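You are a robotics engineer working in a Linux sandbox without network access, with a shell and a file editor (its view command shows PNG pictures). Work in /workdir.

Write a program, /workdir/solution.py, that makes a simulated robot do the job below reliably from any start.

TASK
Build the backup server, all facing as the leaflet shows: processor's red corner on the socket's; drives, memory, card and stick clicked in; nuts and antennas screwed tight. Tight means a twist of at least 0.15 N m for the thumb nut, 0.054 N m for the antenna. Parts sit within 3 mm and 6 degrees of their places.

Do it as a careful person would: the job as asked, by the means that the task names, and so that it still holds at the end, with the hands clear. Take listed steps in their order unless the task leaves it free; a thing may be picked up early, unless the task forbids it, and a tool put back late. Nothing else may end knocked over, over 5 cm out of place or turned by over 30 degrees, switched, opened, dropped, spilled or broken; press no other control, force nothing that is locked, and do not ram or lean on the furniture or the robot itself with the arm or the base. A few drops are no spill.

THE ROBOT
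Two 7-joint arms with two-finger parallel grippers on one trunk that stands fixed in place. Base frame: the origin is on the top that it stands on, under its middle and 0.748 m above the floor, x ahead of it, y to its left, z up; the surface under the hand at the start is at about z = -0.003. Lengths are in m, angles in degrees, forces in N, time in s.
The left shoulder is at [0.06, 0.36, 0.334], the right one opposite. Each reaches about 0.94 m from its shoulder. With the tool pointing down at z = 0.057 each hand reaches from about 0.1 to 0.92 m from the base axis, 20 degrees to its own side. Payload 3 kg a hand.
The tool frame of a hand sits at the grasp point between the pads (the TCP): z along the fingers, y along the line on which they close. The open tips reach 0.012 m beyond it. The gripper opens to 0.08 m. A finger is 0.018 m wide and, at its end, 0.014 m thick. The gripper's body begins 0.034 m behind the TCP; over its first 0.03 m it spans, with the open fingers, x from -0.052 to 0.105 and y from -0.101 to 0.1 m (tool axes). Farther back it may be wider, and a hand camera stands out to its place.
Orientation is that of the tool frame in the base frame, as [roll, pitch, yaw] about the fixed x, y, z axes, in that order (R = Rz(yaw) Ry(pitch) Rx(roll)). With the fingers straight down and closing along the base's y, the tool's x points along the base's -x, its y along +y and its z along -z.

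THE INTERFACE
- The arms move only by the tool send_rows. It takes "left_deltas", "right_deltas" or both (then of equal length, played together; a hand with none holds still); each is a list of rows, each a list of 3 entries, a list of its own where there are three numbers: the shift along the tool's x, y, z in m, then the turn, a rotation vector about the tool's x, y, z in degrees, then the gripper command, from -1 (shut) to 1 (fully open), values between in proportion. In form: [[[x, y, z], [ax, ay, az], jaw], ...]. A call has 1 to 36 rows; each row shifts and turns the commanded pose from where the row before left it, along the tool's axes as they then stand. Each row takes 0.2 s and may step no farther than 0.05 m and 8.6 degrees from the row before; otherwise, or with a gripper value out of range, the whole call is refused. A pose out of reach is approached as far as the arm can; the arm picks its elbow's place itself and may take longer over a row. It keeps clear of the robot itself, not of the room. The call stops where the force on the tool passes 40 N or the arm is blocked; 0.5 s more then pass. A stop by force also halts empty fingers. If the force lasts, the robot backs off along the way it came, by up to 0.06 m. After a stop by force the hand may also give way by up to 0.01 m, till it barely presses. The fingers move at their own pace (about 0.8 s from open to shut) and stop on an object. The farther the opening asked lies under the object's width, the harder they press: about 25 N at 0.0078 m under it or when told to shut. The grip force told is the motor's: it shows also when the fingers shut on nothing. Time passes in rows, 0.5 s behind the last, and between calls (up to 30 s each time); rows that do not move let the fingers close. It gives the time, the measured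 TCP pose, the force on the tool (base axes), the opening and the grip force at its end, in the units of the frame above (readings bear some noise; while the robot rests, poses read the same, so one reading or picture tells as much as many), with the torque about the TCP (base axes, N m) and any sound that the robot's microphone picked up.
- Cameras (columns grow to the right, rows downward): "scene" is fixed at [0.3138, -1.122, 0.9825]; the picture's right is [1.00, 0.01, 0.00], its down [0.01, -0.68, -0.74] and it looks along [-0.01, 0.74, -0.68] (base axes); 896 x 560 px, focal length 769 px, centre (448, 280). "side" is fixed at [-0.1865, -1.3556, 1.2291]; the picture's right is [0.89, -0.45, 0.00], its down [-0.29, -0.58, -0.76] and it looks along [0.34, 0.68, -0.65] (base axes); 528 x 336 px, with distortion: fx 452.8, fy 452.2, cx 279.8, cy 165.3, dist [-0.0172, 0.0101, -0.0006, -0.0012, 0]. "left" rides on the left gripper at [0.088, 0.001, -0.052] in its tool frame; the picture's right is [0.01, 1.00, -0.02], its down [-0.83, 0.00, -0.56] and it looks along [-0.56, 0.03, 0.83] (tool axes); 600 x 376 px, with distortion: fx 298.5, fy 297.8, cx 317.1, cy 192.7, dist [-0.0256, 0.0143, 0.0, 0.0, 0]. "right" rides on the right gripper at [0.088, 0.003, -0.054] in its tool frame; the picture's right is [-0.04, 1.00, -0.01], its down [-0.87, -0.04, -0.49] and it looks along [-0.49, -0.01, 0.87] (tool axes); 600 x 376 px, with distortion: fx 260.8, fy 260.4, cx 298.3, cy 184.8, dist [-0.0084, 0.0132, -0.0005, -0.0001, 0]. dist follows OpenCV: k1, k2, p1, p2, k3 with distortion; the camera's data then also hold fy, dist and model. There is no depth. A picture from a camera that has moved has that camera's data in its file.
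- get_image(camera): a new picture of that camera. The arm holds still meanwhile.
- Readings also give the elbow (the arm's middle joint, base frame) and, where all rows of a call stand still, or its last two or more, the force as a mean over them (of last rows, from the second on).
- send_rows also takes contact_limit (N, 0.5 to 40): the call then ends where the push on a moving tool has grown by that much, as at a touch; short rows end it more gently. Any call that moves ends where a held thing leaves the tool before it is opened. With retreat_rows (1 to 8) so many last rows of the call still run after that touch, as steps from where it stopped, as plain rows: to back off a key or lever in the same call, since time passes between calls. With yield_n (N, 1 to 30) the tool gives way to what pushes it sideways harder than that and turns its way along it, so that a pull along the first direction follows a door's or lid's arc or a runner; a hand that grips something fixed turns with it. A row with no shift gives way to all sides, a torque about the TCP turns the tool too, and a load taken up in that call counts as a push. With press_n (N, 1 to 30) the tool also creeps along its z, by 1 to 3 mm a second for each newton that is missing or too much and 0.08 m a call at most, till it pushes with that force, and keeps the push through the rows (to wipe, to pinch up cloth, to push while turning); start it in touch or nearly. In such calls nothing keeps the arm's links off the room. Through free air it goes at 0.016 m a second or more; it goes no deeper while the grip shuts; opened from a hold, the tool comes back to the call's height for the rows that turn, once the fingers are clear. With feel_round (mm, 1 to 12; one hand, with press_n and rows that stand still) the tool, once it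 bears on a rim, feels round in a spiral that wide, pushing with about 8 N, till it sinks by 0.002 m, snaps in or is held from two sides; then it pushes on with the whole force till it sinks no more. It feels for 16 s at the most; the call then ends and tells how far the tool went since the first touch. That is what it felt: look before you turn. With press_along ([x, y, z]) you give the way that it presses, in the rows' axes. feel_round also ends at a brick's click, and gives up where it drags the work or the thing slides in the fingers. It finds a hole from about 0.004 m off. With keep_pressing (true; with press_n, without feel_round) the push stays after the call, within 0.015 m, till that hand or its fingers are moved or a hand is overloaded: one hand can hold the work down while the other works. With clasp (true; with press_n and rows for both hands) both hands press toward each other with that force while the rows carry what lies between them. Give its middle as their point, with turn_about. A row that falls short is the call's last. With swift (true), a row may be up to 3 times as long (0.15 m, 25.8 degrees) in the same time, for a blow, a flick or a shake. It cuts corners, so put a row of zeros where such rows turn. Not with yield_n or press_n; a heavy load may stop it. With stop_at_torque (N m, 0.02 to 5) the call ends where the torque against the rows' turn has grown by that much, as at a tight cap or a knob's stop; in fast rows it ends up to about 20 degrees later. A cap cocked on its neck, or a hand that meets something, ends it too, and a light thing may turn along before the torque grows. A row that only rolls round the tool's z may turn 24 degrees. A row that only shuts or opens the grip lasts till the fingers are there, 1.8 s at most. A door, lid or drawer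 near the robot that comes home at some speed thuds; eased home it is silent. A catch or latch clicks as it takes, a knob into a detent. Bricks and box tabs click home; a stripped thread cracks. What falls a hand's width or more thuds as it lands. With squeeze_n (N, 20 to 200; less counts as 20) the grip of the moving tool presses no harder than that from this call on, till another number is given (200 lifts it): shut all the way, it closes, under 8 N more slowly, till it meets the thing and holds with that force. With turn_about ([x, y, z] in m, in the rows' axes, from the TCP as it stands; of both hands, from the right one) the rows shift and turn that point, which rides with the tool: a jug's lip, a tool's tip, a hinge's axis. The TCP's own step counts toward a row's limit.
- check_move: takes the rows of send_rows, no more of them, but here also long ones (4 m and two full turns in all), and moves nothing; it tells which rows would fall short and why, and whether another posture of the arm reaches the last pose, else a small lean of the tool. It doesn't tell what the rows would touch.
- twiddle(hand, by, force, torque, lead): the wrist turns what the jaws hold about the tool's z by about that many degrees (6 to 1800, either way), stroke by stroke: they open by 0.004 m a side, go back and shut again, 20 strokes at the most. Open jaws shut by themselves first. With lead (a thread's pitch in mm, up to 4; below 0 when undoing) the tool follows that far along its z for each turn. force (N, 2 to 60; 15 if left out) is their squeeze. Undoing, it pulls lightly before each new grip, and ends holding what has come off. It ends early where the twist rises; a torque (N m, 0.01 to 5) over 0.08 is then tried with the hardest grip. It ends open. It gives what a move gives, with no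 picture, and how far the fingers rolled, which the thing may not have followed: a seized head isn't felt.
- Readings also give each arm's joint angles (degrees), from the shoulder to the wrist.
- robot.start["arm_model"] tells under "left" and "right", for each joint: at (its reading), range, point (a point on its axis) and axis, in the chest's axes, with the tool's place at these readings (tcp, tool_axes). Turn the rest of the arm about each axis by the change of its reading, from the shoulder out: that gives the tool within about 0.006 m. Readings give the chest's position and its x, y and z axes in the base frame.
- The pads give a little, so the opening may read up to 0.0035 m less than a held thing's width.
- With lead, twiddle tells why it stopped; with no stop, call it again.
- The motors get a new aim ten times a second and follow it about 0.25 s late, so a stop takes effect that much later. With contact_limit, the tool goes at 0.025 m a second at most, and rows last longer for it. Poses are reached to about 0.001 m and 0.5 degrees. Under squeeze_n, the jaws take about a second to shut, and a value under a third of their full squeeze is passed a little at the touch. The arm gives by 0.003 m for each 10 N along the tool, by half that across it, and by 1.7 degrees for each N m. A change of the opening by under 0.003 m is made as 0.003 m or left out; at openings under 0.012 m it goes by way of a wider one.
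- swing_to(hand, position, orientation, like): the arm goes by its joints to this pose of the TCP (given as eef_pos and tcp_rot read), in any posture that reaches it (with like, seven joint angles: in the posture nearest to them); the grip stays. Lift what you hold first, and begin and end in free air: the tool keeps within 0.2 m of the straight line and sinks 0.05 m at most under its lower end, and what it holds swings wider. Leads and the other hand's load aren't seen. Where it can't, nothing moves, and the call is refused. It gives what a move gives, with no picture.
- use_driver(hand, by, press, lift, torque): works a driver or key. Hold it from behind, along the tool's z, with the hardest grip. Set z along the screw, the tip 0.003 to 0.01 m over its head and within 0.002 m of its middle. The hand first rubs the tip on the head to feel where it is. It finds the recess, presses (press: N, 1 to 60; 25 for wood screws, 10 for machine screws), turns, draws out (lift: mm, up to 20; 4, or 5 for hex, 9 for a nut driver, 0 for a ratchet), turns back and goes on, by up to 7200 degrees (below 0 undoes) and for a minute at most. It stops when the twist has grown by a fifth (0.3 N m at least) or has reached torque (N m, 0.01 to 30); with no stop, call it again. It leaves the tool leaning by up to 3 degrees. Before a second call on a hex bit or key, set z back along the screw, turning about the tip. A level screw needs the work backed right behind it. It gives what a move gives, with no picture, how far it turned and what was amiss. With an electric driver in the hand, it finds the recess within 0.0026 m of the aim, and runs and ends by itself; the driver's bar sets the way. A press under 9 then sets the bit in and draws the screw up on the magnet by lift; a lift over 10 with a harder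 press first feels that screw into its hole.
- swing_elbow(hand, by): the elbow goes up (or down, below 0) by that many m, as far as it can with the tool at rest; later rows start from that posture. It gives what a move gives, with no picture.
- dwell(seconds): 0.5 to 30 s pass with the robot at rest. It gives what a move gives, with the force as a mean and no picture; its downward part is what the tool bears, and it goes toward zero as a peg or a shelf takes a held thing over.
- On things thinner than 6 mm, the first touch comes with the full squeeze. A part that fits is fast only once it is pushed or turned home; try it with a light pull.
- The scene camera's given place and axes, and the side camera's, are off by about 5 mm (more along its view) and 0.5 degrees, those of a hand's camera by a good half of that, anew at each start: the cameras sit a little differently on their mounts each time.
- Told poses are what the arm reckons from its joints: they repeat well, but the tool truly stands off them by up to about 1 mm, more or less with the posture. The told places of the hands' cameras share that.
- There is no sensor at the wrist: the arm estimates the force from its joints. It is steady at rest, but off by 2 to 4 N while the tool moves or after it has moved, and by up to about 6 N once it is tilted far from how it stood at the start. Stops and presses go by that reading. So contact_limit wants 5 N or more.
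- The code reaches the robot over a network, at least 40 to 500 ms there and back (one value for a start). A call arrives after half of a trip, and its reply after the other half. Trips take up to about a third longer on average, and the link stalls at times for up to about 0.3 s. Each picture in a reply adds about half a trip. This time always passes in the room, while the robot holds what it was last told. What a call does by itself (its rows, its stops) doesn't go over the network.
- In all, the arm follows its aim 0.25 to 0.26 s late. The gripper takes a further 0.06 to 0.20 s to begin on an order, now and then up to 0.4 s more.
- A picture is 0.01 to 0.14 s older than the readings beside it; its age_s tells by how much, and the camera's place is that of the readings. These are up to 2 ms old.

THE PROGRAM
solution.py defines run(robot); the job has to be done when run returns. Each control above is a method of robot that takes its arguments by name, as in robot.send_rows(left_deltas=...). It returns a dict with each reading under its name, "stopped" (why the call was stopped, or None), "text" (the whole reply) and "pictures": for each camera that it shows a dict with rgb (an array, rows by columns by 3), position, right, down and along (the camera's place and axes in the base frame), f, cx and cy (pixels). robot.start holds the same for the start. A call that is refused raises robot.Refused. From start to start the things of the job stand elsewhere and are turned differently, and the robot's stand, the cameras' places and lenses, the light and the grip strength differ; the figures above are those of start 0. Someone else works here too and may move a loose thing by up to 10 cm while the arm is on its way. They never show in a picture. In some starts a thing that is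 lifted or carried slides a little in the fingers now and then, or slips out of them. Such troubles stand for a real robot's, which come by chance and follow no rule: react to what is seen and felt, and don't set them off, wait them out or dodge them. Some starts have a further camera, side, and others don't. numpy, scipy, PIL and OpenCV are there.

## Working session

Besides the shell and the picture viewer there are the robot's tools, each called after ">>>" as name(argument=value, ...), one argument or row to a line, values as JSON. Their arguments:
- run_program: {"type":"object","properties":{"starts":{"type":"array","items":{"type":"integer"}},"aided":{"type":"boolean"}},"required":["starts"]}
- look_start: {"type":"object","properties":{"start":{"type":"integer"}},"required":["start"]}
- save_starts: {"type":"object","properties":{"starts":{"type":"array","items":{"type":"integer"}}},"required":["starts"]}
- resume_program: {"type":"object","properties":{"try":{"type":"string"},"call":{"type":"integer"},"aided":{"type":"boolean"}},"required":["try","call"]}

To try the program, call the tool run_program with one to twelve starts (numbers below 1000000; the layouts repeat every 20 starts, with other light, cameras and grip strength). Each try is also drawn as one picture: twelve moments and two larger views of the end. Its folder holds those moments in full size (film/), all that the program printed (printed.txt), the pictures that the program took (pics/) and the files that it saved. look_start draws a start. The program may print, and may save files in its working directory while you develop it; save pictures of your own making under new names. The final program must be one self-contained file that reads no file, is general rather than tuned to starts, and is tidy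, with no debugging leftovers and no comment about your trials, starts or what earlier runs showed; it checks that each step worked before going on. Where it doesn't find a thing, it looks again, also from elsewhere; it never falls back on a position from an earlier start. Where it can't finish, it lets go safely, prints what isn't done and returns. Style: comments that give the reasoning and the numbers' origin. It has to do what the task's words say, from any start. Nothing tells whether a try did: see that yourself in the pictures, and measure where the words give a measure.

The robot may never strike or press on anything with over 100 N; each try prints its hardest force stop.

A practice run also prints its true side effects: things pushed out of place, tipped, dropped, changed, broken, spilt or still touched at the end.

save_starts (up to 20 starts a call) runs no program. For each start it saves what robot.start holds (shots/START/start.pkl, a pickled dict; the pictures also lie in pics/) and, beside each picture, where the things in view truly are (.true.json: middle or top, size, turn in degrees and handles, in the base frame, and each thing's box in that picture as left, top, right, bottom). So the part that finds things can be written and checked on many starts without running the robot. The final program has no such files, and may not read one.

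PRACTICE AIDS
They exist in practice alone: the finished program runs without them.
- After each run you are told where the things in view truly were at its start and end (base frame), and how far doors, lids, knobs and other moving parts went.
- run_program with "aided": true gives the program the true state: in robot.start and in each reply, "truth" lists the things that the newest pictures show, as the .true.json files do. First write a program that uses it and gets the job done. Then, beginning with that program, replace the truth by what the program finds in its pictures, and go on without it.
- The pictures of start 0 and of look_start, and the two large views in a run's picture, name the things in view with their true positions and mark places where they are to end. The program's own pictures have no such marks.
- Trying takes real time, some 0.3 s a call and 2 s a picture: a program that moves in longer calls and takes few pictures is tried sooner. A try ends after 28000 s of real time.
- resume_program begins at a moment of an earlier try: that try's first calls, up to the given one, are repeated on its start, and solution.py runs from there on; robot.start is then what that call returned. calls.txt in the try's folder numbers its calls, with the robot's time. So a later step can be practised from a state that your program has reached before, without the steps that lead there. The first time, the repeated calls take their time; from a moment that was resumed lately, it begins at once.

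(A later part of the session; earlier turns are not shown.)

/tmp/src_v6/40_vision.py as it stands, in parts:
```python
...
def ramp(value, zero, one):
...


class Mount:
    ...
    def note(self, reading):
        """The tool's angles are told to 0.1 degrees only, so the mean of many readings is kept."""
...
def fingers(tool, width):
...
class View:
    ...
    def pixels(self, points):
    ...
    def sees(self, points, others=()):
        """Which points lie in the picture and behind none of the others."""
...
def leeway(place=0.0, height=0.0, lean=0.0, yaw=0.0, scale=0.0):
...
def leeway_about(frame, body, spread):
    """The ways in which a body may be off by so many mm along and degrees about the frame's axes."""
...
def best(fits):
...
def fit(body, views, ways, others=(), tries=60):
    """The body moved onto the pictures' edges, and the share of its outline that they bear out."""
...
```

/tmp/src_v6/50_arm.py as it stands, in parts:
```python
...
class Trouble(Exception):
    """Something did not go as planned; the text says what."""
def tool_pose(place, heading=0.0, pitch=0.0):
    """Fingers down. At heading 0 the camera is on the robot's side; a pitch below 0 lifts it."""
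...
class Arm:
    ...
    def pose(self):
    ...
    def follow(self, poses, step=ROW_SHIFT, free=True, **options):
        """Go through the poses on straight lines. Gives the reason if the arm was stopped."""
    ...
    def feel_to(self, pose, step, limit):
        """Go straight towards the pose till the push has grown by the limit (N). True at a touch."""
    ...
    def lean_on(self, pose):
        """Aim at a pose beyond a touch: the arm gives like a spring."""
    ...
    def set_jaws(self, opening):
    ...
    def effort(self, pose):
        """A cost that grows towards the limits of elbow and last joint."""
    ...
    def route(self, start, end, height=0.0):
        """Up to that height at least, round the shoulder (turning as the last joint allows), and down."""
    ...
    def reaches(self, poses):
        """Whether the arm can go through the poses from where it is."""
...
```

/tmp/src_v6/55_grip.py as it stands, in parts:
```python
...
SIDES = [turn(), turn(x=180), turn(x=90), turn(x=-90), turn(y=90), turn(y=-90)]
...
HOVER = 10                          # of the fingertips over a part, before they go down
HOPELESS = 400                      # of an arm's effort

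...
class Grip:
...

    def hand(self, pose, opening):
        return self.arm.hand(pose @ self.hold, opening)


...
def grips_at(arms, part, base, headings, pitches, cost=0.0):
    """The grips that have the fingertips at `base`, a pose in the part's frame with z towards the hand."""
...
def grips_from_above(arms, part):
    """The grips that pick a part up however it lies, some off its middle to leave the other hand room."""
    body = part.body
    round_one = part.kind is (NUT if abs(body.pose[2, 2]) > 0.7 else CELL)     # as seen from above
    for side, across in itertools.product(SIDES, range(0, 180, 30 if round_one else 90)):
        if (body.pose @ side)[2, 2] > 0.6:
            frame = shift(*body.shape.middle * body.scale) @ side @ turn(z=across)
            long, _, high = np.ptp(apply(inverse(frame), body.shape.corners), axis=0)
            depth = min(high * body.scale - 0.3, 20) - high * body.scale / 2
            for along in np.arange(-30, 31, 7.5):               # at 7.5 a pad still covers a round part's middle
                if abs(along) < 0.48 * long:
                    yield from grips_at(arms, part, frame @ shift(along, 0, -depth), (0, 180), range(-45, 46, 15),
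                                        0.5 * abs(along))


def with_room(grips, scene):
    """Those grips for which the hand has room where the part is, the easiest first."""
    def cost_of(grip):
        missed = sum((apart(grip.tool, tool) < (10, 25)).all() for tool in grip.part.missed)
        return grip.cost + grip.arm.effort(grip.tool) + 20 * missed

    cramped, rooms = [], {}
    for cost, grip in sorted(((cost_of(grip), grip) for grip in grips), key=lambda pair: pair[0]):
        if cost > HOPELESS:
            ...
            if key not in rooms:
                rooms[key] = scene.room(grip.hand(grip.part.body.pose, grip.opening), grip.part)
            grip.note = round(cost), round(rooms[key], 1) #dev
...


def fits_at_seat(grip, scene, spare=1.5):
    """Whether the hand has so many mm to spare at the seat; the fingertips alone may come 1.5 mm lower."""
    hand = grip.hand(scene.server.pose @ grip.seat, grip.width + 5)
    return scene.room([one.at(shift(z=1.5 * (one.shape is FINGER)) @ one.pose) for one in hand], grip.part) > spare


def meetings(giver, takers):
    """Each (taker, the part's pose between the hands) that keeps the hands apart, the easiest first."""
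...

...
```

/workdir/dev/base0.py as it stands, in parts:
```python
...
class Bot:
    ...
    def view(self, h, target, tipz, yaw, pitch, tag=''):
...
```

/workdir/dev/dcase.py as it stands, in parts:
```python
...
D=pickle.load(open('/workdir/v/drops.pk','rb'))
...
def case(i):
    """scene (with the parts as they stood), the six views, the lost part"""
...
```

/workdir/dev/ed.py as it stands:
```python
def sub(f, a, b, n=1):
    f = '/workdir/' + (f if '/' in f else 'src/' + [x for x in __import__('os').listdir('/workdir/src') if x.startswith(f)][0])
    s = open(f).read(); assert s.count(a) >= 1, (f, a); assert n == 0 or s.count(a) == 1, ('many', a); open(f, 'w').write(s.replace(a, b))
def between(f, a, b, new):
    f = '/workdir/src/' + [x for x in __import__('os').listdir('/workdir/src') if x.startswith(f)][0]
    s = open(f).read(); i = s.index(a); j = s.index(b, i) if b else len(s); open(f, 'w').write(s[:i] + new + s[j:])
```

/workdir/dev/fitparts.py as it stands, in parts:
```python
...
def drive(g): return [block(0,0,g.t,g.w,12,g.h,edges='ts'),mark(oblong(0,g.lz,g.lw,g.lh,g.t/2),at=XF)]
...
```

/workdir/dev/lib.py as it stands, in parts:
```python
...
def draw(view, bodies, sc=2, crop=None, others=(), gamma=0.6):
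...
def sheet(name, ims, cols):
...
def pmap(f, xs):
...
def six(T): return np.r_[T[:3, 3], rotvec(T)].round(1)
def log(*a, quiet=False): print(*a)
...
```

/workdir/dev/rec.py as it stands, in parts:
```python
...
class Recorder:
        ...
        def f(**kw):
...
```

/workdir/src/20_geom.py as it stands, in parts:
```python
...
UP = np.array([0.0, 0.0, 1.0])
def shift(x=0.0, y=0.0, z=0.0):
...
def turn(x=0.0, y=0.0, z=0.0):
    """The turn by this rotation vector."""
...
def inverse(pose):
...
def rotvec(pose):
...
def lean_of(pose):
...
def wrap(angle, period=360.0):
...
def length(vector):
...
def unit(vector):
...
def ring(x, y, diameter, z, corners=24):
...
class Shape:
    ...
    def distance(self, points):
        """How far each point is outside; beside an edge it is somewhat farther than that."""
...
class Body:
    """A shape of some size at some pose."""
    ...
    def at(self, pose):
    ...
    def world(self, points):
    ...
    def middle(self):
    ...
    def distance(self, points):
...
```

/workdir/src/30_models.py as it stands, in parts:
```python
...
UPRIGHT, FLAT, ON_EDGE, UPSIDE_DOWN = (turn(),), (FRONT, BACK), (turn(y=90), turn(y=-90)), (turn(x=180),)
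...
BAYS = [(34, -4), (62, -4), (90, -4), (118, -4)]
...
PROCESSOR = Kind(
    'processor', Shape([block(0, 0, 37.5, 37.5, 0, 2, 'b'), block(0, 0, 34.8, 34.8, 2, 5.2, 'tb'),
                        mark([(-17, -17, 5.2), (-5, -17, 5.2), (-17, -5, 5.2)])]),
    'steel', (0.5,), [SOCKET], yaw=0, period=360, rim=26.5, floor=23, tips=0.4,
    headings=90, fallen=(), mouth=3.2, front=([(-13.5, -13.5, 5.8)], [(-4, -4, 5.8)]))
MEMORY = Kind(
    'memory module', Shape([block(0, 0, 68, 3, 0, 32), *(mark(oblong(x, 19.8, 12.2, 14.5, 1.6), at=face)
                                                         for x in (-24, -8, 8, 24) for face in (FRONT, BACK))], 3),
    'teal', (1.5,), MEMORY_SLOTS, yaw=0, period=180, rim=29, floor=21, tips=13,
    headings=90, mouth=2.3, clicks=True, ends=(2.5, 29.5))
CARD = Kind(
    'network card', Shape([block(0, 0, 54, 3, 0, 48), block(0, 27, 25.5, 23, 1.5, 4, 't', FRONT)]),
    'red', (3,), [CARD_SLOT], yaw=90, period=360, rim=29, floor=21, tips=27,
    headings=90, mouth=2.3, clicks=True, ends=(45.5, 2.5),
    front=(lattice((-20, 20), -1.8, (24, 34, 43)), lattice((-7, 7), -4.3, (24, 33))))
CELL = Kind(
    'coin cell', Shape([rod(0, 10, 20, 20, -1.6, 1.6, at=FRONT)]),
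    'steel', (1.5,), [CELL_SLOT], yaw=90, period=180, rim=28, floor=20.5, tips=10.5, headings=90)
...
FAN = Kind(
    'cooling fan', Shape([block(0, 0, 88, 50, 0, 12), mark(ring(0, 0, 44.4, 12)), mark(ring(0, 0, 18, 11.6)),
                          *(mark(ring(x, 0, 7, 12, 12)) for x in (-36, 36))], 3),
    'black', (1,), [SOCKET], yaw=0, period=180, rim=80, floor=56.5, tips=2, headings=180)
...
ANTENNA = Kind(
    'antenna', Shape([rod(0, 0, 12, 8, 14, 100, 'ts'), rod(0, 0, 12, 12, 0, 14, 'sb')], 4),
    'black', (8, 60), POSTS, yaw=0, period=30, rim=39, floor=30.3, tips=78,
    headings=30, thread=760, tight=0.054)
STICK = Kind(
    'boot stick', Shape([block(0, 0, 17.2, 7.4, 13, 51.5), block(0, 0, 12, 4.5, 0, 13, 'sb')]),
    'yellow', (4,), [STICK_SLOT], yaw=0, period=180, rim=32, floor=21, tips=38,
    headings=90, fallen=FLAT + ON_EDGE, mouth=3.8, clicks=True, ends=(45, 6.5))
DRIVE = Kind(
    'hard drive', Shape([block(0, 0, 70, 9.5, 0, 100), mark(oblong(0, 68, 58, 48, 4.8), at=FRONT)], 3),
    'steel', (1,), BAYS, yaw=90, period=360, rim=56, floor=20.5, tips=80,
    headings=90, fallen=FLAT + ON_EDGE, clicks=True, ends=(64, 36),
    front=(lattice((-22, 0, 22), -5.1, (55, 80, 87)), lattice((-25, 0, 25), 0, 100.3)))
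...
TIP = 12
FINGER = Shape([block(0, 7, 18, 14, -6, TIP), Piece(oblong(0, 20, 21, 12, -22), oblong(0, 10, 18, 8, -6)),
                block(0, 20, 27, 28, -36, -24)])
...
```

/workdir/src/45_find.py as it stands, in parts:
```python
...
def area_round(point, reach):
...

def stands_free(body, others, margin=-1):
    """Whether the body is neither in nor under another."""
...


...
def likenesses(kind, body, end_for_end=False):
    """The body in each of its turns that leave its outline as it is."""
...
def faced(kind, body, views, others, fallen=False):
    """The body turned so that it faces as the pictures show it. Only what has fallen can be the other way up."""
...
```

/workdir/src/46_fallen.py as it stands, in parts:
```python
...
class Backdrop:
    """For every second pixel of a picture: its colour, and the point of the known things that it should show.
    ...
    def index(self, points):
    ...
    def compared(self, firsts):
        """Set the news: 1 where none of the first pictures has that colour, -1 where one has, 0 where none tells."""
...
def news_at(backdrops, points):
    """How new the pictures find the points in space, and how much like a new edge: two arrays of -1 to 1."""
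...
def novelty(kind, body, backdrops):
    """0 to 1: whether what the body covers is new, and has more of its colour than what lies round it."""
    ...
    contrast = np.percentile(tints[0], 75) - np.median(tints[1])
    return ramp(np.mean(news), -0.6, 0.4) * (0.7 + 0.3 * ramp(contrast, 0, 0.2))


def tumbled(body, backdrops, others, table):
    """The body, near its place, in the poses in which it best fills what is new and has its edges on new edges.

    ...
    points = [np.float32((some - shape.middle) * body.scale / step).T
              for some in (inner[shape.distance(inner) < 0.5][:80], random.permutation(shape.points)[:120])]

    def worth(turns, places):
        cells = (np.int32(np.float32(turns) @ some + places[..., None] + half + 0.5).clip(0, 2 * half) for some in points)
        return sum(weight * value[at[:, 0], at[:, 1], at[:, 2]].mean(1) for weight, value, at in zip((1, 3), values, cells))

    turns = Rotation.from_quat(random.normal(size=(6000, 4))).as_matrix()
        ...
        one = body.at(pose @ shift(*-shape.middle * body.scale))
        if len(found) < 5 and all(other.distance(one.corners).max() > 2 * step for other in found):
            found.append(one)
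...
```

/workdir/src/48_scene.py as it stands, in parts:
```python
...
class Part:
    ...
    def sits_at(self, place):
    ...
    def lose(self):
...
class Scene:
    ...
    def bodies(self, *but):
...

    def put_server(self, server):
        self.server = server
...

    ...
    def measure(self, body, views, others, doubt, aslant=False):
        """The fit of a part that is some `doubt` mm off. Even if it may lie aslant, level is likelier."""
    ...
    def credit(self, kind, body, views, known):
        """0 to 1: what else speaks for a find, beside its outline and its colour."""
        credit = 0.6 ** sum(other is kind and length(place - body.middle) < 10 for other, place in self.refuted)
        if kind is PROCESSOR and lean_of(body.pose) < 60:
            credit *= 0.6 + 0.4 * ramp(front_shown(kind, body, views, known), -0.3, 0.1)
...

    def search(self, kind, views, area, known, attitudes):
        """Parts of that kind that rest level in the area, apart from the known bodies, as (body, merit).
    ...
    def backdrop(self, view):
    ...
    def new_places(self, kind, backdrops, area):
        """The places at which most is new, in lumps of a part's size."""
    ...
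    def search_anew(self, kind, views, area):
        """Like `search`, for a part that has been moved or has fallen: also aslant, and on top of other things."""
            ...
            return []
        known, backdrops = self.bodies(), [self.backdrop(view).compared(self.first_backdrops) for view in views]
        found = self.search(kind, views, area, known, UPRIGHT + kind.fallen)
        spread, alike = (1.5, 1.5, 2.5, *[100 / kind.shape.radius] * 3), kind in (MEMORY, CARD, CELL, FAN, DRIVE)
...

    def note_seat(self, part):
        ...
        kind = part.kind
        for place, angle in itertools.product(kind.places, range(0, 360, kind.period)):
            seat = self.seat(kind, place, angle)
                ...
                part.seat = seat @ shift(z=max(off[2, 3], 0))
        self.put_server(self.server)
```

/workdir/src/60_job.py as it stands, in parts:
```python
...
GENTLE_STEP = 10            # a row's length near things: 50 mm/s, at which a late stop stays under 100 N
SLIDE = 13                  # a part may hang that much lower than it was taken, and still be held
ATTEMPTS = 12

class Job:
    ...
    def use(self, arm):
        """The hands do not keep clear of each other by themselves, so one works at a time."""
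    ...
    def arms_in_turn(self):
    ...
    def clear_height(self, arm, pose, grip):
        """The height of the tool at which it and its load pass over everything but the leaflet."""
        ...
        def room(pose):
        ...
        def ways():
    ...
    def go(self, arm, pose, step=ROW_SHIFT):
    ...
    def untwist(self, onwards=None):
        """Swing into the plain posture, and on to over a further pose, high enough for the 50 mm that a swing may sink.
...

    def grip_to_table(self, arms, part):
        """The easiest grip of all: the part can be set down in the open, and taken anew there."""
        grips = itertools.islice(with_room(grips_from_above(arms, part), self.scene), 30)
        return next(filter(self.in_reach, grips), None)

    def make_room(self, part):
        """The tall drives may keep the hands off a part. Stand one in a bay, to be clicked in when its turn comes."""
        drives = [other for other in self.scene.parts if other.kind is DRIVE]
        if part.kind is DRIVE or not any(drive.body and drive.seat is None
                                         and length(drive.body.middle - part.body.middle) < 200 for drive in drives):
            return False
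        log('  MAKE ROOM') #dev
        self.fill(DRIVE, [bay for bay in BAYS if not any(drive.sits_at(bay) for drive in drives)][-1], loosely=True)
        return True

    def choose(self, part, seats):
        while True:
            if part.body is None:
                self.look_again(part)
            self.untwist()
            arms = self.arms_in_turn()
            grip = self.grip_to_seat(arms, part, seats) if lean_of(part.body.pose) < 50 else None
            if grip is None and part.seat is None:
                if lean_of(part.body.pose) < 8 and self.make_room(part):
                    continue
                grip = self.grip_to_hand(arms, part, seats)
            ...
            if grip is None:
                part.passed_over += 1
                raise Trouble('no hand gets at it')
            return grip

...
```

View /workdir/v/a.png

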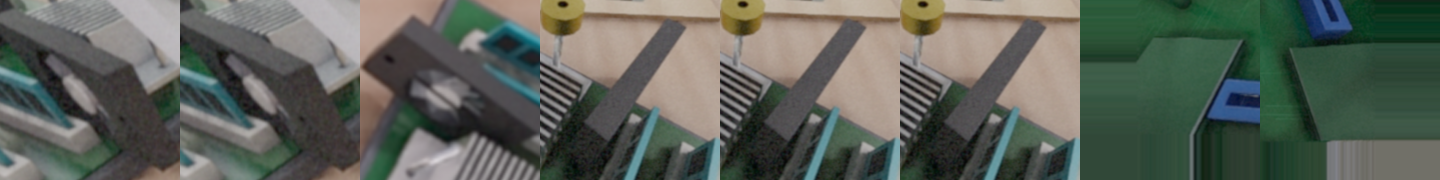

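```bash
cd /workdir && cat > /tmp/e.py <<'EOF'
exec(open('/workdir/dev/ed.py').read())
sub('55','''    def hand(self, pose, opening):
        return self.arm.hand(pose @ self.hold, opening)
''','''    def hand(self, pose, opening, touch=0.0):
        """The hand with the part at that pose, less the mm by which the fingertips may stop short at a touch."""
        return [one.at(shift(z=touch * (one.shape is FINGER)) @ one.pose) for one in self.arm.hand(pose @ self.hold, opening)]
''')
between('55','def fits_at_seat','def meetings','''def fits_at_seat(grip, scene, spare=1.5):
    return scene.room(grip.hand(scene.server.pose @ grip.seat, grip.width + 5, 1.5), grip.part) > spare


''')
sub('55','''    for side, across in itertools.product(SIDES, range(0, 180, 30 if round_one else 90)):
''','''    spin = turn(z=bool(part.kind.tight) * np.degrees(np.arctan2(-body.pose[2, 0], body.pose[2, 1])))   # lays its x level
    for side, across in itertools.product(spin @ SIDES, range(0, 180, 30 if round_one else 90)):
''')
sub('55','def with_room(','''def rough_grips(arms, part):
    """Random grips that are shallower than those, and askew: the part rights itself between the pads."""
    random, plain = np.random.default_rng(len(part.missed) + part.passed_over), list(grips_from_above(arms[:1], part))
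    for grip in random.choice(plain, 1500) if plain else ():
        askew, less = random.uniform(-25, 25, 3) * random.random(), random.uniform(0, max(grip.overlap - 4, 0))
        tips = shift(*less * unit(grip.lift)) @ grip.hold @ shift(random.uniform(-3, 3), 0, TIP) @ turn(*askew)
        for rough in grips_at(arms, part, tips @ turn(y=180), [0], [0], grip.cost + 4 * less + 2 * length(askew)):
            if rough.width > grip.width - 1.5:                  # both pads still reach its sides
                yield rough


def with_room(''')
sub('55','''    cramped, rooms = [], {}
''','''    def room_for(grip):
        part = grip.part
        if part.seat is not None or not part.was_lost:
            return scene.room(grip.hand(part.body.pose, grip.opening), part)
        hand = grip.hand(part.body.pose, grip.opening, 4)
        gaps = [(min(one.gap(holder) for one in hand[2:]), holder) for holder in scene.holders]
        return min([scene.room(hand, part)] + [gap for gap, holder in gaps if gap < 3 and not stands_in(part.body, holder)])

    cramped, rooms = [], {}
''')
sub('55',"rooms[key] = scene.room(grip.hand(grip.part.body.pose, grip.opening), grip.part)","rooms[key] = room_for(grip)")
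sub('45','def stands_free(','''def stands_in(body, holder):
    return length((body.middle - holder.middle)[:2]) < 8 and abs(body.pose[2, 2]) > 0.95


def stands_free(''')
s=open('/workdir/src/55_grip.py').read().rstrip('\n')+'''


def drags(arms, part, scene):
    """Each (arm, pose of the shut fingers on the part's top, shift) that draws it into the open, the best first."""
    body, things = part.body, scene.bodies(part) + scene.holders
    around = np.vstack([body.world(body.shape.frame) + step for step in ring(0, 0, 30, 5, 6)])

    def gap(way):
        return min(body.at(shift(*way + 2 * UP) @ body.pose).gap(other) for other in things)

    def merit(way):
        """Where it did not get before, something unknown is in the way, such as a mat's edge."""
        barred = sum(unit(way) @ unit(aim - body.middle) for aim in part.dragged if 0.7 < length(aim - body.middle) / DRAG < 1.3)
        return np.log(5 + np.min([other.distance(around + way) for other in things], axis=0).clip(0)).mean() - barred

    least = min(gap(0), 0) - 0.5
    free = [list(itertools.takewhile(lambda way: gap(way) > least, np.linspace(0, far, 8))) for far in ring(0, 0, 2 * DRAG, 0)]
    for way in sorted((ways[-1] for ways in free if len(ways) > 2), key=merit, reverse=True):
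        tools = [(arm, tool_pose(body.middle + ahead * unit(way) + 60 * UP, heading, pitch), abs(pitch) + 2 * ahead)
                 for arm in arms for ahead in (-6, 0, 6) for heading in range(0, 360, 15) for pitch in (0, 20, -20, 40, -40)]
        found = 0
        for arm, tool, cost in sorted(tools, key=lambda one: one[0].effort(shift(z=-45) @ one[1]) + one[2])[:200]:
            for _ in range(6):
                tool = shift(z=-min(finger.gap(body) for finger in fingers(tool, 0))) @ tool
            if found < 3 and all(scene.room(arm.hand(shift(*share * way) @ tool, 0), part) > 1 for share in (0, 1, 0.5)):
                found += 1
                yield arm, tool, way

'''
open('/workdir/src/55_grip.py','w').write(s)
sub('55',"HOPELESS = 400 ","DRAG = 35                           # frees a finger's thickness even beside a part that rolls, and so goes half as far\nHOPELESS = 400 ")
sub('60','''    def grip_to_table(self, arms, part):
        """The easiest grip of all: the part can be set down in the open, and taken anew there."""
        grips = itertools.islice(with_room(grips_from_above(arms, part), self.scene), 30)
        return next(filter(self.in_reach, grips), None)
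''','''    def grip_to_table(self, arms, part):
        """Any grip at all: the part can be set down in the open, and taken anew there."""
        grips = (grip for source in (grips_from_above, rough_grips)
                 for grip in itertools.islice(with_room(source(arms, part), self.scene), 30))
        grip = next(filter(self.in_reach, grips), None) #dev
        log('  to table', grip and (grip.note, round(grip.width), round(grip.overlap), six(grip.hold))); return grip #dev
        return next(filter(self.in_reach, grips), None)

    def drag(self, part):
        """Draw a part that lies against something away from it, under the shut fingers."""
        if part.seat is not None or any(stands_in(part.body, holder) for holder in self.scene.holders):
            return
        for arm, tool, way in itertools.islice(drags(self.arms, part, self.scene), 15):
            self.use(arm)
            if arm.reaches(arm.route(arm.aim, tool, self.clear_height(arm, tool, None)) + [shift(*way) @ tool]):
                log('  DRAG', way.round(), round(180 - lean_of(tool)), part.body.middle.round()) #dev
                part.dragged.append(part.body.middle + DRAG * unit(way))
                arm.set_jaws(0)
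                self.go(arm, shift(z=HOVER) @ tool, GENTLE_STEP)
                arm.feel_to(shift(z=-3) @ tool, 1.6, 8)
                part.lose()
                arm.lean_on(shift(z=-2) @ arm.pose)             # some 7 N, and less than a card is thick
                arm.follow([shift(*way) @ arm.aim], 4, free=False)
                raise Trouble('it had to be drawn into the open')
''')
sub('60','''        if part.kind is DRIVE or not any(drive.body and drive.seat is None
                                         and length(drive.body.middle - part.body.middle) < 200 for drive in drives):''','''        if part.kind is DRIVE or part.body.gap(self.scene.server) < 10 or not any(
                drive.body and drive.seat is None and length(drive.body.middle - part.body.middle) < 200 for drive in drives):''')
sub('60','''            self.untwist()
            arms = self.arms_in_turn()
''','''            self.untwist()
            if len(part.missed) > 2 * len(part.dragged) + 1:
                self.drag(part)
            arms = self.arms_in_turn()
''')
sub('60',"                part.passed_over += 1\n","                part.passed_over += 1\n                self.drag(part)\n")
sub('60',"ATTEMPTS = 12","ATTEMPTS = 18")
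EOF
python3 /tmp/e.py; cat >> dev/log.py <<'EOF'
def dump_case(job, part, views, area):
    P = lambda b: b and b.pose; sc = job.scene
    _pk.dump(dict(n=REC.n, part=sc.parts.index(part), pics=[v.n for v in views], area=area, server=sc.server.pose, fixed=sc.fixed[-1].pose, first_pics=[b.view.n for b in sc.first_backdrops],
                  parts=[(P(p.first), P(p.body), p.seat, p.last_seen, p.home) for p in sc.parts]), open('cases.pk', 'ab'))
_alook = Arm.look
def alook_(arm):
    v = _alook(arm); v.n = REC.n; return v
Arm.look = alook_
EOF
cat > /tmp/ns2.py <<'EOF'
exec(open('/workdir/dev/lib.py').read()); exec(open('/workdir/dev/dcase.py').read())
def one(i):
    d=D[i]
    if not d['true']: return
    sc,now,part=case(i); P=np.array(d['true']['centre'])*1e3; k=part.kind
    for p,b in zip(sc.parts,sc.first_found):
        p.first=b
        if p.body and p.seat is None and not any(t['name']==p.kind.name and length(np.array(t['centre'])*1e3-p.body.middle)<8 for t in d['T']) and sum(v.sees(p.body.middle[None])[0] for v in now)>3 and p.kind is not ANTENNA: p.body=None
    th=[(b,b) for b in [sc.first_server]+sc.first_found]+[(b,None) for b in sc.fixed]
    sc.first_backdrops=[Backdrop(v,th,sc.table) for v in sc.first_views]; t=time.time()
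    F=sorted(sc.search_anew(k,now,area_round(d['P'],220)),key=lambda f:-f[1]); good=[f for f in F if length(f[0].middle-P)<4]; bad=[f for f in F if length(f[0].middle-P)>=4]
    s=lambda f:'e%.0f t%d m%.2f s%.2f%s'%(length(f[0].middle-P),lean_of(f[0].pose),f[1],f[0].note[1],'L'*int(f[0].note[0]>0))
    if not good or good[0][1]<.5 or bad and bad[0][1]>.36 or abs(wrap(lean_of(good[0][0].pose)-d['true']['tilt']))>10: print(i,k.name[-5:],'t',d['true']['tilt'],'|',*[s(f) for f in good[:1]],'|',*[s(f) for f in bad[:1]],'%ds'%(time.time()-t),flush=True)
pmap(one,list(map(int,sys.argv[1:])) or range(len(D)))
EOF
time python3 /tmp/ns2.py | sort -n
```

```text
1 essor t 0 | | e307 t74 m0.48 s0.68 8s
3 odule t 90 | | e12 t0 m0.42 s0.42 11s
6 odule t 69 | e1 t64 m0.70 s0.70 | e17 t64 m0.50 s0.50 11s
8 odule t 0 | e1 t0 m0.61 s0.61L | e9 t0 m0.47 s0.54L 10s
10  sink t 0 | e1 t0 m0.81 s0.81 | e7 t0 m0.57 s0.57L 15s
13 b nut t 0 | e1 t0 m0.66 s0.66 | e198 t0 m0.67 s0.67 8s
14 b nut t 45 | e1 t45 m0.50 s0.50 | e66 t0 m0.73 s0.73 7s
15 tenna t 90 | e2 t90 m0.58 s0.58L | e36 t90 m0.53 s0.60 13s
16 stick t 0 | e0 t0 m0.56 s0.56L | e274 t139 m0.41 s0.47 10s
18  card t 72 | e0 t70 m0.63 s0.63 | e13 t90 m0.41 s0.41L 11s
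19  cell t 54 | e1 t0 m0.00 s0.53L | e135 t84 m0.56 s0.56 7s
20  sink t 0 | e1 t0 m0.77 s0.77L | e8 t0 m0.58 s0.58L 16s
21 b nut t 4 | e1 t0 m0.65 s0.65 | e4 t179 m0.48 s0.48 8s
23 tenna t 0 | | e329 t137 m0.35 s0.35 12s
25 stick t 90 | e2 t90 m0.68 s0.68 | e175 t89 m0.58 s0.58 11s
26 drive t 90 | e1 t90 m0.40 s0.54L | e449 t38 m0.23 s0.29 14s
28 odule t 90 | e1 t90 m0.76 s0.76 | e15 t89 m0.58 s0.58 10s
29 odule t 90 | | e7 t89 m0.62 s0.62 6s
30  card t 90 | e2 t90 m0.64 s0.65L | e7 t90 m0.61 s0.61 11s
33 b nut t 0 | e1 t0 m0.67 s0.67 | e9 t0 m0.40 s0.40L 6s
36 drive t 90 | e1 t89 m0.78 s0.78 | e265 t89 m0.41 s0.41 11s
37 drive t 90 | e1 t90 m0.37 s0.60L | e204 t82 m0.24 s0.24 13s
38 essor t 176 | | e45 t89 m0.00 s0.52 4s
39 odule t 90 | e1 t90 m0.85 s0.85 | e16 t90 m0.63 s0.63 10s
40 odule t 90 | e1 t90 m0.68 s0.68 | e260 t123 m0.64 s0.64 10s
42  card t 103 | e1 t105 m0.64 s0.64 | e7 t90 m0.51 s0.51L 12s
43  sink t 0 | e2 t0 m0.82 s0.82 | e10 t0 m0.59 s0.59L 14s
45 b nut t 0 | e1 t0 m0.67 s0.67 | e8 t0 m0.38 s0.38L 6s
46 tenna t 90 | e1 t90 m0.76 s0.76 | e7 t90 m0.49 s0.54L 11s
48 drive t 93 | | e47 t90 m0.45 s0.45 14s
56 stick t 90 | e1 t89 m0.67 s0.67 | e166 t89 m0.39 s0.56 10s
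57 drive t 0 | e1 t0 m0.72 s0.72 | e6 t0 m0.43 s0.43L 12s
58 drive t 31 | | e18 t89 m0.29 s0.29 14s
59 drive t 0 | | e65 t30 m0.43 s0.43 14s
60 drive t 14 | e0 t13 m0.57 s0.62 | e239 t53 m0.63 s0.63 15s
68 drive t 51 | | e53 t54 m0.58 s0.58 14s
69 drive t 93 | e1 t93 m0.60 s0.60 | e374 t50 m0.47 s0.67 14s
71 drive t 97 | e1 t82 m0.67 s0.67 | e19 t83 m0.28 s0.29 13s
73 odule t 169 | e1 t11 m0.59 s0.59 | e148 t90 m0.67 s0.67 12s
74  card t 90 | e1 t90 m0.58 s0.58 | e291 t89 m0.42 s0.42 11s
77 tenna t 85 | | e143 t159 m0.18 s0.20 10s
78 stick t 90 | e1 t90 m0.71 s0.71L | e13 t90 m0.56 s0.56L 8s
79 essor t 171 | e2 t0 m0.14 s0.34 | e262 t89 m0.28 s0.48 7s
80 odule t 105 | e2 t106 m0.72 s0.72 | e4 t90 m0.49 s0.49L 8s
81 odule t 90 | e1 t90 m0.67 s0.67L | e15 t90 m0.48 s0.49 10s
82  card t 13 | e1 t12 m0.40 s0.40 | e12 t0 m0.30 s0.36L 7s
83  cell t 18 | e2 t0 m0.00 s0.62L | e195 t89 m0.45 s0.65 6s
86 b nut t 0 | e1 t0 m0.63 s0.72L | e7 t180 m0.39 s0.46L 6s
87 b nut t 47 | e1 t49 m0.47 s0.47 | e204 t54 m0.27 s0.30 5s
88 stick t 90 | | e12 t90 m0.50 s0.50 9s
89 drive t 6 | e1 t5 m0.48 s0.56 | e206 t0 m0.00 s0.14L 11s
real	9m0.173s
user	16m49.201s
sys	0m44.825s
```

```bash
cd /workdir && cat > /tmp/e.py <<'EOF'
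exec(open('/workdir/dev/ed.py').read())
between('48','    def search_anew','    def note_seat','''    def fit_anyhow(self, kind, place, backdrops):
        """The part that best explains what is new round the place, as (body, merit)."""
        views, known, scale, fits = [one.view for one in backdrops], self.bodies(), self.server.scale, []
        spread = (2.5, 2.5, 2.5, *[100 / kind.shape.radius] * 3)
        for body in tumbled(Body(kind.shape, shift(*place - kind.shape.middle * scale), scale), backdrops, known, self.table):
            ends = sorted([body, likenesses(kind, body, True)[0]], key=lambda one: lean_of(one.pose))
            for start in ends[:1] if kind in (MEMORY, CARD, CELL, FAN, DRIVE) else ends:    # upright, if both look alike
                start = faced(kind, start, views, known, True)
                fits.append(fit(start, views, leeway_about(shift(*start.middle), start, spread), known, 100))
        body, score = self.measure(faced(kind, best(fits)[0], views, known, True), views, known, 1.0, True)
        body.note = -1, score #dev
        return body, score * self.credit(kind, body, views, known)

    def search_anew(self, kind, views, area):
        """Like `search`, for a part that has been moved or has fallen: also aslant, and on top of other things."""
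        def may_be_old(body):
            """It may be back in its holder, or have been overlooked in the first pictures."""
            return any(part.kind is kind and (part.first is None or length(part.first.middle - body.middle) < 8)
                       for part in self.parts)

        if len(views) < 2:
            return []
        backdrops = [self.backdrop(view).compared(self.first_backdrops) for view in views]
        resting_level = self.search(kind, views, area, self.bodies(), UPRIGHT + kind.fallen)
        anyhow = [self.fit_anyhow(kind, place, backdrops) for place in self.new_places(kind, backdrops, area)]
        return ([(body, merit * novelty(kind, body, backdrops)) for body, merit in resting_level + anyhow]
                + [(body, 0.9 * merit) for body, merit in resting_level if may_be_old(body)])

''')
EOF
python3 /tmp/e.py; cat >> /tmp/ns2.py <<'EOF'
EOF
python3 - <<'EOF'
s=open('/tmp/ns2.py').read()
s=s.replace("pmap(one,list(map(int,sys.argv[1:])) or range(len(D)))","""    v=min(now,key=lambda v:length((v.pixels(P)-v.centre)/[1.5,1])+300*(not v.sees(P[None])[0])); f=min(F,key=lambda f:(length(f[0].middle-P)>60)-f[1])[0]
    a=draw(v,[f],2,None,sc.bodies())[::-1,::-1]; n=np.uint8(127+127*np.dstack([sc.backdrop(v).compared(sc.first_backdrops).news]*3)); n=cv2.resize(n,None,fx=4,fy=4)
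    return np.vstack([cv2.getRectSubPix(np.ascontiguousarray(x),(170,170),tuple(2*v.pixels(P)))[::-1,::-1] for x in (a,n)])
sheet('a',pmap(one,list(map(int,sys.argv[1:]))),10)""")
open('/tmp/ns2.py','w').write(s)
EOF
python3 /tmp/ns2.py 1 3 23 29 48 58 59 77 79 88 | sort -n
```

```text
1 essor t 0 | | e305 t75 m0.49 s0.71 9s
3 odule t 90 | | e12 t0 m0.42 s0.42 9s
23 tenna t 0 | | e337 t137 m0.40 s0.40 11s
29 odule t 90 | | e12 t89 m0.55 s0.55 6s
48 drive t 93 | | e47 t90 m0.45 s0.45 14s
58 drive t 31 | | e23 t91 m0.34 s0.34 16s
59 drive t 0 | | e65 t30 m0.43 s0.43 14s
77 tenna t 85 | | e110 t173 m0.22 s0.22 12s
79 essor t 171 | e1 t170 m0.45 s0.64 | e260 t90 m0.27 s0.48 8s
88 stick t 90 | | e12 t90 m0.50 s0.50 10s
```

View /workdir/v/a.png

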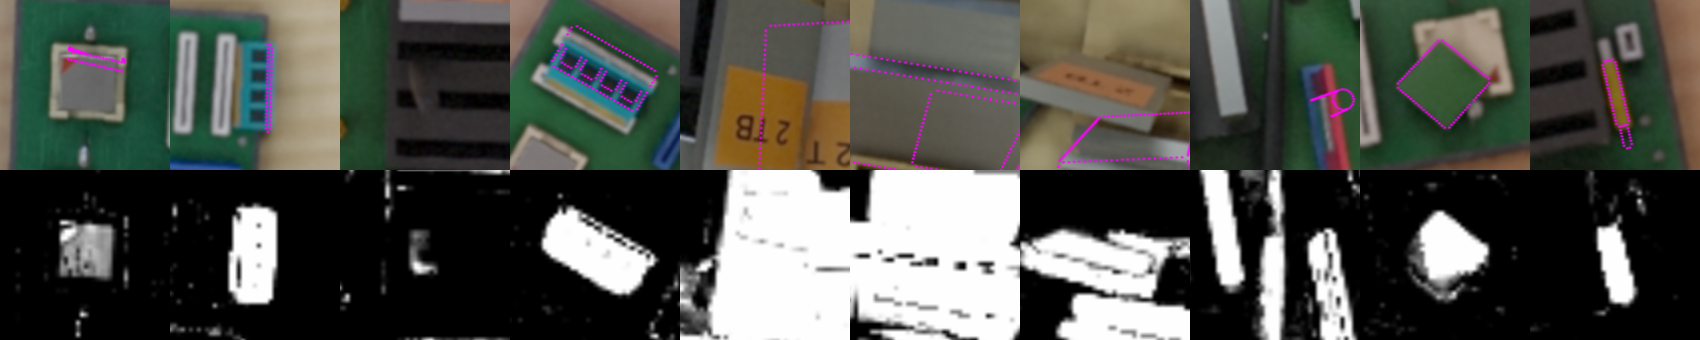

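```bash
cd /workdir && python3 - <<'EOF'
s=open('/tmp/ns2.py').read(); i=s.index('    F=sorted(')
s=s[:i]+'''    B=[sc.backdrop(v).compared(sc.first_backdrops) for v in now]; pl=sc.new_places(k,B,area_round(d['P'],220)); p=min(pl,key=lambda p:length(p-P)); S=sc.server.scale; o=[]
    for b in tumbled(Body(k.shape,shift(*p-k.shape.middle*S),S),B,sc.bodies(),sc.table):
        st=faced(k,b,now,sc.bodies(),True); f,s=fit(st,now,leeway_about(shift(*st.middle),st,(2.5,2.5,2.5,*[100/k.shape.radius]*3)),sc.bodies(),100)
        o.append('e%.0f t%d>e%.0f t%d %.2f n%.1f'%(length(b.middle-P),lean_of(b.pose),length(f.middle-P),lean_of(f.pose),s,novelty(k,f,B)))
    print(i,[round(length(q-P)) for q in pl],(p-P).round(),getattr(seems_reversed,'note',''),' | '.join(o))
pmap(one,list(map(int,sys.argv[1:])))
'''
open('/tmp/ns3.py','w').write(s)
EOF
python3 /tmp/ns3.py 1 3 29 59 77 48 | sort -n
```

```text
1 [236, 10, 243, 278, 292, 294] [10.  1. -0.]  e12 t88>e14 t89 0.23 n0.5 | e12 t81>e16 t83 0.26 n0.4 | e11 t79>e15 t77 0.20 n0.4 | e11 t91>e14 t91 0.21 n0.5 | e11 t96>e14 t100 0.18 n0.6
3 [10, 244, 309, 245, 319, 309] [-8.  2.  7.] 0.3 e11 t170>e15 t18 0.39 n1.0 | e11 t14>e14 t10 0.39 n1.0 | e12 t19>e12 t163 0.38 n1.0 | e11 t15>e15 t18 0.39 n1.0 | e11 t11>e14 t8 0.40 n1.0
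29 [10, 205, 298] [-2. -3. 10.] 0.0 e1 t4>e3 t14 0.33 n1.0 | e1 t3>e5 t5 0.35 n1.0 | e2 t15>e1 t23 0.37 n1.0 | e5 t5>e8 t164 0.35 n1.0 | e2 t18>e11 t37 0.44 n1.0
48 [52, 115, 286, 262, 191, 159] [-12. -23. -45.] 2.9 e40 t96>e46 t91 0.46 n1.0 | e41 t89>e47 t90 0.53 n1.0 | e40 t99>e47 t90 0.49 n1.0 | e41 t96>e45 t90 0.46 n1.0 | e45 t97>e47 t90 0.53 n1.0
59 [76, 326, 260, 261, 137, 224] [-56. -28. -43.] 0.0 e68 t3>e70 t2 0.38 n1.0 | e71 t21>e75 t20 0.26 n1.0 | e63 t19>e54 t21 0.26 n1.0 | e61 t22>e66 t18 0.22 n1.0 | e58 t16>e56 t14 0.44 n1.0
77 [128, 16, 242, 92, 142, 229] [-9. -8. 11.] 0.0 e120 t130>e119 t133 0.12 n0.3 | e99 t121>e101 t118 0.21 n1.0 | e43 t49>e44 t46 0.28 n0.7 | e97 t134>e98 t135 0.22 n1.0 | e44 t42>e43 t43 0.29 n0.7
```

```bash
cd /workdir && cat > /tmp/e.py <<'EOF'
exec(open('/workdir/dev/ed.py').read())
sub('46','''    def worth(turns, places):
        cells = (np.int32(np.float32(turns) @ some + places[..., None] + half + 0.5).clip(0, 2 * half) for some in points)
        return sum(weight * value[at[:, 0], at[:, 1], at[:, 2]].mean(1) for weight, value, at in zip((1, 3), values, cells))
''','''    rays, faces = unit(np.array([one.view.eye for one in backdrops]) - body.middle), 1 / (shape.high - shape.low)

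    def worth(turns, places):
        """The more of itself the body shows to the cameras, the more it explains."""
        cells = (np.int32(np.float32(turns) @ some + places[..., None] + half + 0.5).clip(0, 2 * half) for some in points)
        inside, on_edges = (value[at[:, 0], at[:, 1], at[:, 2]].mean(1) for value, at in zip(values, cells))
        return (inside + 3 * on_edges + 0.3) * (abs(rays @ turns) @ faces).mean(1) ** 0.7
''')
sub('46',"random.permutation(shape.points)[:120])]\n\n","random.permutation(shape.points)[:120])]\n")
sub('46',"len(found) < 5 and","len(found) < 6 and")
sub('48','''            for start in ends[:1] if kind''','''            ends += [ends[1].at(ends[1].pose @ shift(z=plug)) for plug in (-13, 13) if kind is STICK]
            for start in ends[:1] if kind''')
sub('48','''            ends = sorted([body, likenesses(kind, body, True)[0]], key=lambda one: lean_of(one.pose))
            ends += [ends[1].at(ends[1].pose @ shift(z=plug)) for plug in (-13, 13) if kind is STICK]
            for start in ends[:1] if kind in (MEMORY, CARD, CELL, FAN, DRIVE) else ends:    # upright, if both look alike
                start = faced(kind, start, views, known, True)
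                fits.append(fit(start, views, leeway_about(shift(*start.middle), start, spread), known, 100))
''','''            ends = sorted([body, likenesses(kind, body, True)[0]], key=lambda one: lean_of(one.pose))
            ends = ends[:1] if kind.ends or kind in (CELL, FAN) else ends       # upright, unless colours say otherwise
            starts = [faced(kind, one, views, known, True) for one in ends]
            starts += [body.at(starts[0].pose @ shift(z=plug)) for plug in (-13, 13) if kind is STICK]  # it hardly shows
            fits += [fit(one, views, leeway_about(shift(*one.middle), one, spread), known, 100) for one in starts]
''')
EOF
python3 /tmp/e.py; python3 /tmp/ns2.py 1 3 29 48 58 59 77 79 88 6 14 32 41 60 68 72 73 82 89 19 | sort -n
```

```text
1 essor t 0 | | e290 t119 m0.53 s0.76 11s
6 odule t 69 | e1 t64 m0.70 s0.70 | e17 t64 m0.50 s0.50 9s
14 b nut t 45 | e1 t45 m0.50 s0.50 | e66 t0 m0.73 s0.73 7s
19  cell t 54 | e1 t0 m0.00 s0.53L | e150 t0 m0.48 s0.48 7s
32 g fan t 90 | | e31 t0 m0.14 s0.21 11s
48 drive t 93 | e1 t93 m0.69 s0.69 | e268 t75 m0.50 s0.50 15s
58 drive t 31 | | e298 t90 m0.28 s0.35 16s
59 drive t 0 | | e79 t89 m0.35 s0.35 16s
60 drive t 14 | e0 t13 m0.57 s0.62 | e239 t53 m0.63 s0.63 16s
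68 drive t 51 | | e53 t54 m0.58 s0.58 15s
72 odule t 90 | e1 t90 m0.67 s0.67 | e15 t90 m0.53 s0.53 12s
73 odule t 169 | e1 t11 m0.59 s0.59 | e148 t90 m0.67 s0.67 13s
77 tenna t 85 | | e6 t89 m0.29 s0.29 13s
79 essor t 171 | e1 t170 m0.45 s0.64 | e235 t90 m0.01 s0.63 9s
82  card t 13 | e1 t12 m0.40 s0.40 | e12 t0 m0.33 s0.36L 10s
89 drive t 6 | | e28 t0 m0.18 s0.24 15s
```

```bash
cd /workdir && cat > /tmp/e.py <<'EOF'
exec(open('/workdir/dev/ed.py').read())
between('46','def tumbled(',None,'''def climbed(worth, spread):
    """Turns and places, the best first: random ones keep each random step that adds worth, and the worst drop out."""
    random = np.random.default_rng(0)
    turns, places = Rotation.from_quat(random.normal(size=(6000, 4))).as_matrix(), spread * random.normal(size=(6000, 3))
    merits = worth(turns, places)
    for count, size in zip(np.geomspace(6000, 300, 70), np.geomspace(1, 0.1, 70)):
        steps = size * random.normal(size=(2, *places.shape)) * (random.random((2, *places.shape)) < 0.5)
        tried = turns @ Rotation.from_rotvec(0.4 * steps[0]).as_matrix(), places + spread * steps[1]
        merit = worth(*tried)
        better = merit > merits
        turns[better], places[better], merits[better] = tried[0][better], tried[1][better], merit[better]
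        kept = np.argsort(-merits)[:int(count)]
        turns, places, merits = turns[kept], places[kept], merits[kept]
    return zip(turns, places)


def tumbled(body, backdrops, others, table):
    """The body, near its place, in some poses in which it fills what is new and has its edges on new edges."""
    shape, random = body.shape, np.random.default_rng(0)
    step = max(1.5, shape.radius / 25)
    half = int(1.8 * shape.radius / step) + 4
    grid = body.middle + step * (np.moveaxis(np.indices((2 * half + 1,) * 3), 0, 3) - half)
    values = news_at(backdrops, grid)
    values[:, grid[..., 2] < table - 1.5] = -1
    for other in others:
        near = (values[0] > -0.3) & (length(grid - other.middle) < other.shape.radius * other.scale)
        near[near] = other.distance(grid[near]) < -1.5
        values[:, near] = -0.3                      # no worse than that, as a drive may have dropped into a bay
    inner = random.uniform(shape.low, shape.high, (400, 3))
    points = [(some - shape.middle).T * body.scale / step
              for some in (inner[shape.distance(inner) < 0.5][:80], random.permutation(shape.points)[:120])]
    rays, faces = unit(np.array([one.view.eye for one in backdrops]) - body.middle), 1 / (shape.high - shape.low)

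    def per_point(turns, places):
        cells = (np.int32(turns @ some + places[..., None] / step + half + 0.5).clip(0, 2 * half) for some in points)
        inside, on_edges = (value[at[:, 0], at[:, 1], at[:, 2]].mean(1) for value, at in zip(values, cells))
        return inside + 3 * on_edges + 0.3

    def by_area(turns, places):
        """Edgeways to the cameras, a plate fits any one strong edge; showing its face, it explains more."""
        return per_point(turns, places) * (abs(rays @ turns) @ faces).mean(1) ** 0.7

    found = []
    for worth, enough in ((by_area, 5), (per_point, 9)):
        for axes, place in climbed(worth, shape.radius / 4):
            pose = shift(*body.middle + place)
            pose[:3, :3] = axes
            one = body.at(pose @ shift(*-shape.middle * body.scale))
            if len(found) < enough and all(other.distance(one.corners).max() > 2 * step for other in found):
                found.append(one)
    return found

''')
sub('46',"    return ramp(np.mean(news), -0.6, 0.4) * (0.7 + 0.3 * ramp(contrast, 0, 0.2))","    colourless = kind is PROCESSOR and lean_of(body.pose) > 140     # its underside is as green as the board\n    return ramp(np.mean(news), -0.7, 0.3) * (0.6 + 0.4 * max(ramp(contrast, 0, 0.2), colourless))")
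sub('48',"        if kind is PROCESSOR and lean_of(body.pose) < 60:","        if kind is PROCESSOR and lean_of(body.pose) < 140:")
sub('48','''        return ([(body, merit * novelty(kind, body, backdrops)) for body, merit in resting_level + anyhow]
''','''        homes = (Body(kind.shape, self.server.pose @ self.seat(kind, place, 0), self.server.scale)
                 for place in self.free_places(kind))
        seated = [fit(faced(kind, body, views, known), views, leeway(0.4, 2, 1.5, 0.5), known) for body in homes]
        for body, merit in seated: body.note = -2, merit #dev
        return ([(body, merit * novelty(kind, body, backdrops)) for body, merit in resting_level + anyhow + seated]
                + [(body, 0.75 * merit) for body, merit in seated]          # the seat hides much of what is new
''')
sub('48','''        backdrops = [self.backdrop(view).compared(self.first_backdrops) for view in views]
        resting_level = self.search(kind, views, area, self.bodies(), UPRIGHT''','''        known, backdrops = self.bodies(), [self.backdrop(view).compared(self.first_backdrops) for view in views]
        resting_level = self.search(kind, views, area, known, UPRIGHT''')
sub('48','''    def put_server(self''','''    def free_places(self, kind):
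        return [place for place in kind.places if not any(part.kind is kind and part.sits_at(place) for part in self.parts)]

    def put_server(self''')
between('48','        for place, angle in itertools.product(kind.places, range','        self.put_server(self.server)\n\n','''        for place, angle in itertools.product(self.free_places(kind), range(0, 360, kind.period)):
            seat, deep_enough = self.seat(kind, place, angle), kind.rim - kind.floor - 0.55 * kind.mouth
            off = inverse(self.server.pose @ seat) @ part.body.pose
            if length(off[:2, 3]) < 2.5 and -3 < off[2, 3] < deep_enough and length(rotvec(off)) < 16:
                part.seat = seat @ shift(z=max(off[2, 3], 0))
''')
sub('60',"[bay for bay in BAYS if not any(drive.sits_at(bay) for drive in drives)][-1]","self.scene.free_places(DRIVE)[-1]")
EOF
python3 /tmp/e.py; cat dev/scenes.py | head -20; python3 /tmp/ns2.py 1 3 32 77 79 23 89 19 83 38 | sort -n
```

```text
exec(open('/workdir/dev/lib.py').read())
def _one(s):
    views,mounts,T=load(survey_run(s),cal=True); B=load.server
    return dict(server=(B.pose,B.scale),leaf=find_leaflet(views[2:9]+views[14:21],B.pose[2,3]).pose,mounts=[(mounts[h].told,mounts[h].error) for h in ('left','right')],parts=[(k.name,b.pose) for k,b in true_parts(T,B.scale)])
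if not os.path.exists('/workdir/v/scenes.pk'): pickle.dump(pmap(_one,range(20)),open('/workdir/v/scenes.pk','wb'))
SC=pickle.load(open('/workdir/v/scenes.pk','rb'))
def make(s):
    D=SC[s]; job=Job.__new__(Job); job.scene=sc=Scene([np.array([60,360*q,334.]) for q in (1,-1)]); job.working=None; job.grip=None; job.arms=[]
    for nm,(told,err) in zip(('left','right'),D['mounts']):
        a=Arm.__new__(Arm); a.name=nm; a.side=1 if nm=='left' else -1; a.shoulder=np.array([60,360*a.side,334.]); a.mount=Mount(); a.mount.told=told; a.mount.error=err; job.arms.append(a)
    sc.server=Body(SERVER,*D['server']); S=sc.server.scale; sc.fixed.append(Body(LEAFLET,D['leaf'])); sc.table=sc.server.pose[2,3]
    left=list(D['parts'])
    for p in sc.parts:
        m=[i for i,x in enumerate(left) if x[0]==p.kind.name]
        if m: p.body=Body(p.kind.shape,left.pop(m[0])[1],S)
    return job
1 essor t 0 | e3 t2 m0.52 s0.69 | e291 t116 m0.41 s0.75 13s
3 odule t 90 | e2 t89 m0.70 s0.70 | e25 t0 m0.43 s0.58 14s
19  cell t 54 | e1 t0 m0.00 s0.53L | e138 t89 m0.46 s0.46 10s
23 tenna t 0 | | e337 t136 m0.39 s0.39 15s
38 essor t 176 | | e78 t2 m0.23 s0.31 9s
77 tenna t 85 | | e7 t89 m0.28 s0.28 16s
83  cell t 18 | e2 t0 m0.00 s0.62L | e195 t89 m0.39 s0.65 9s
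89 drive t 6 | | e16 t4 m0.24 s0.32 20s
```

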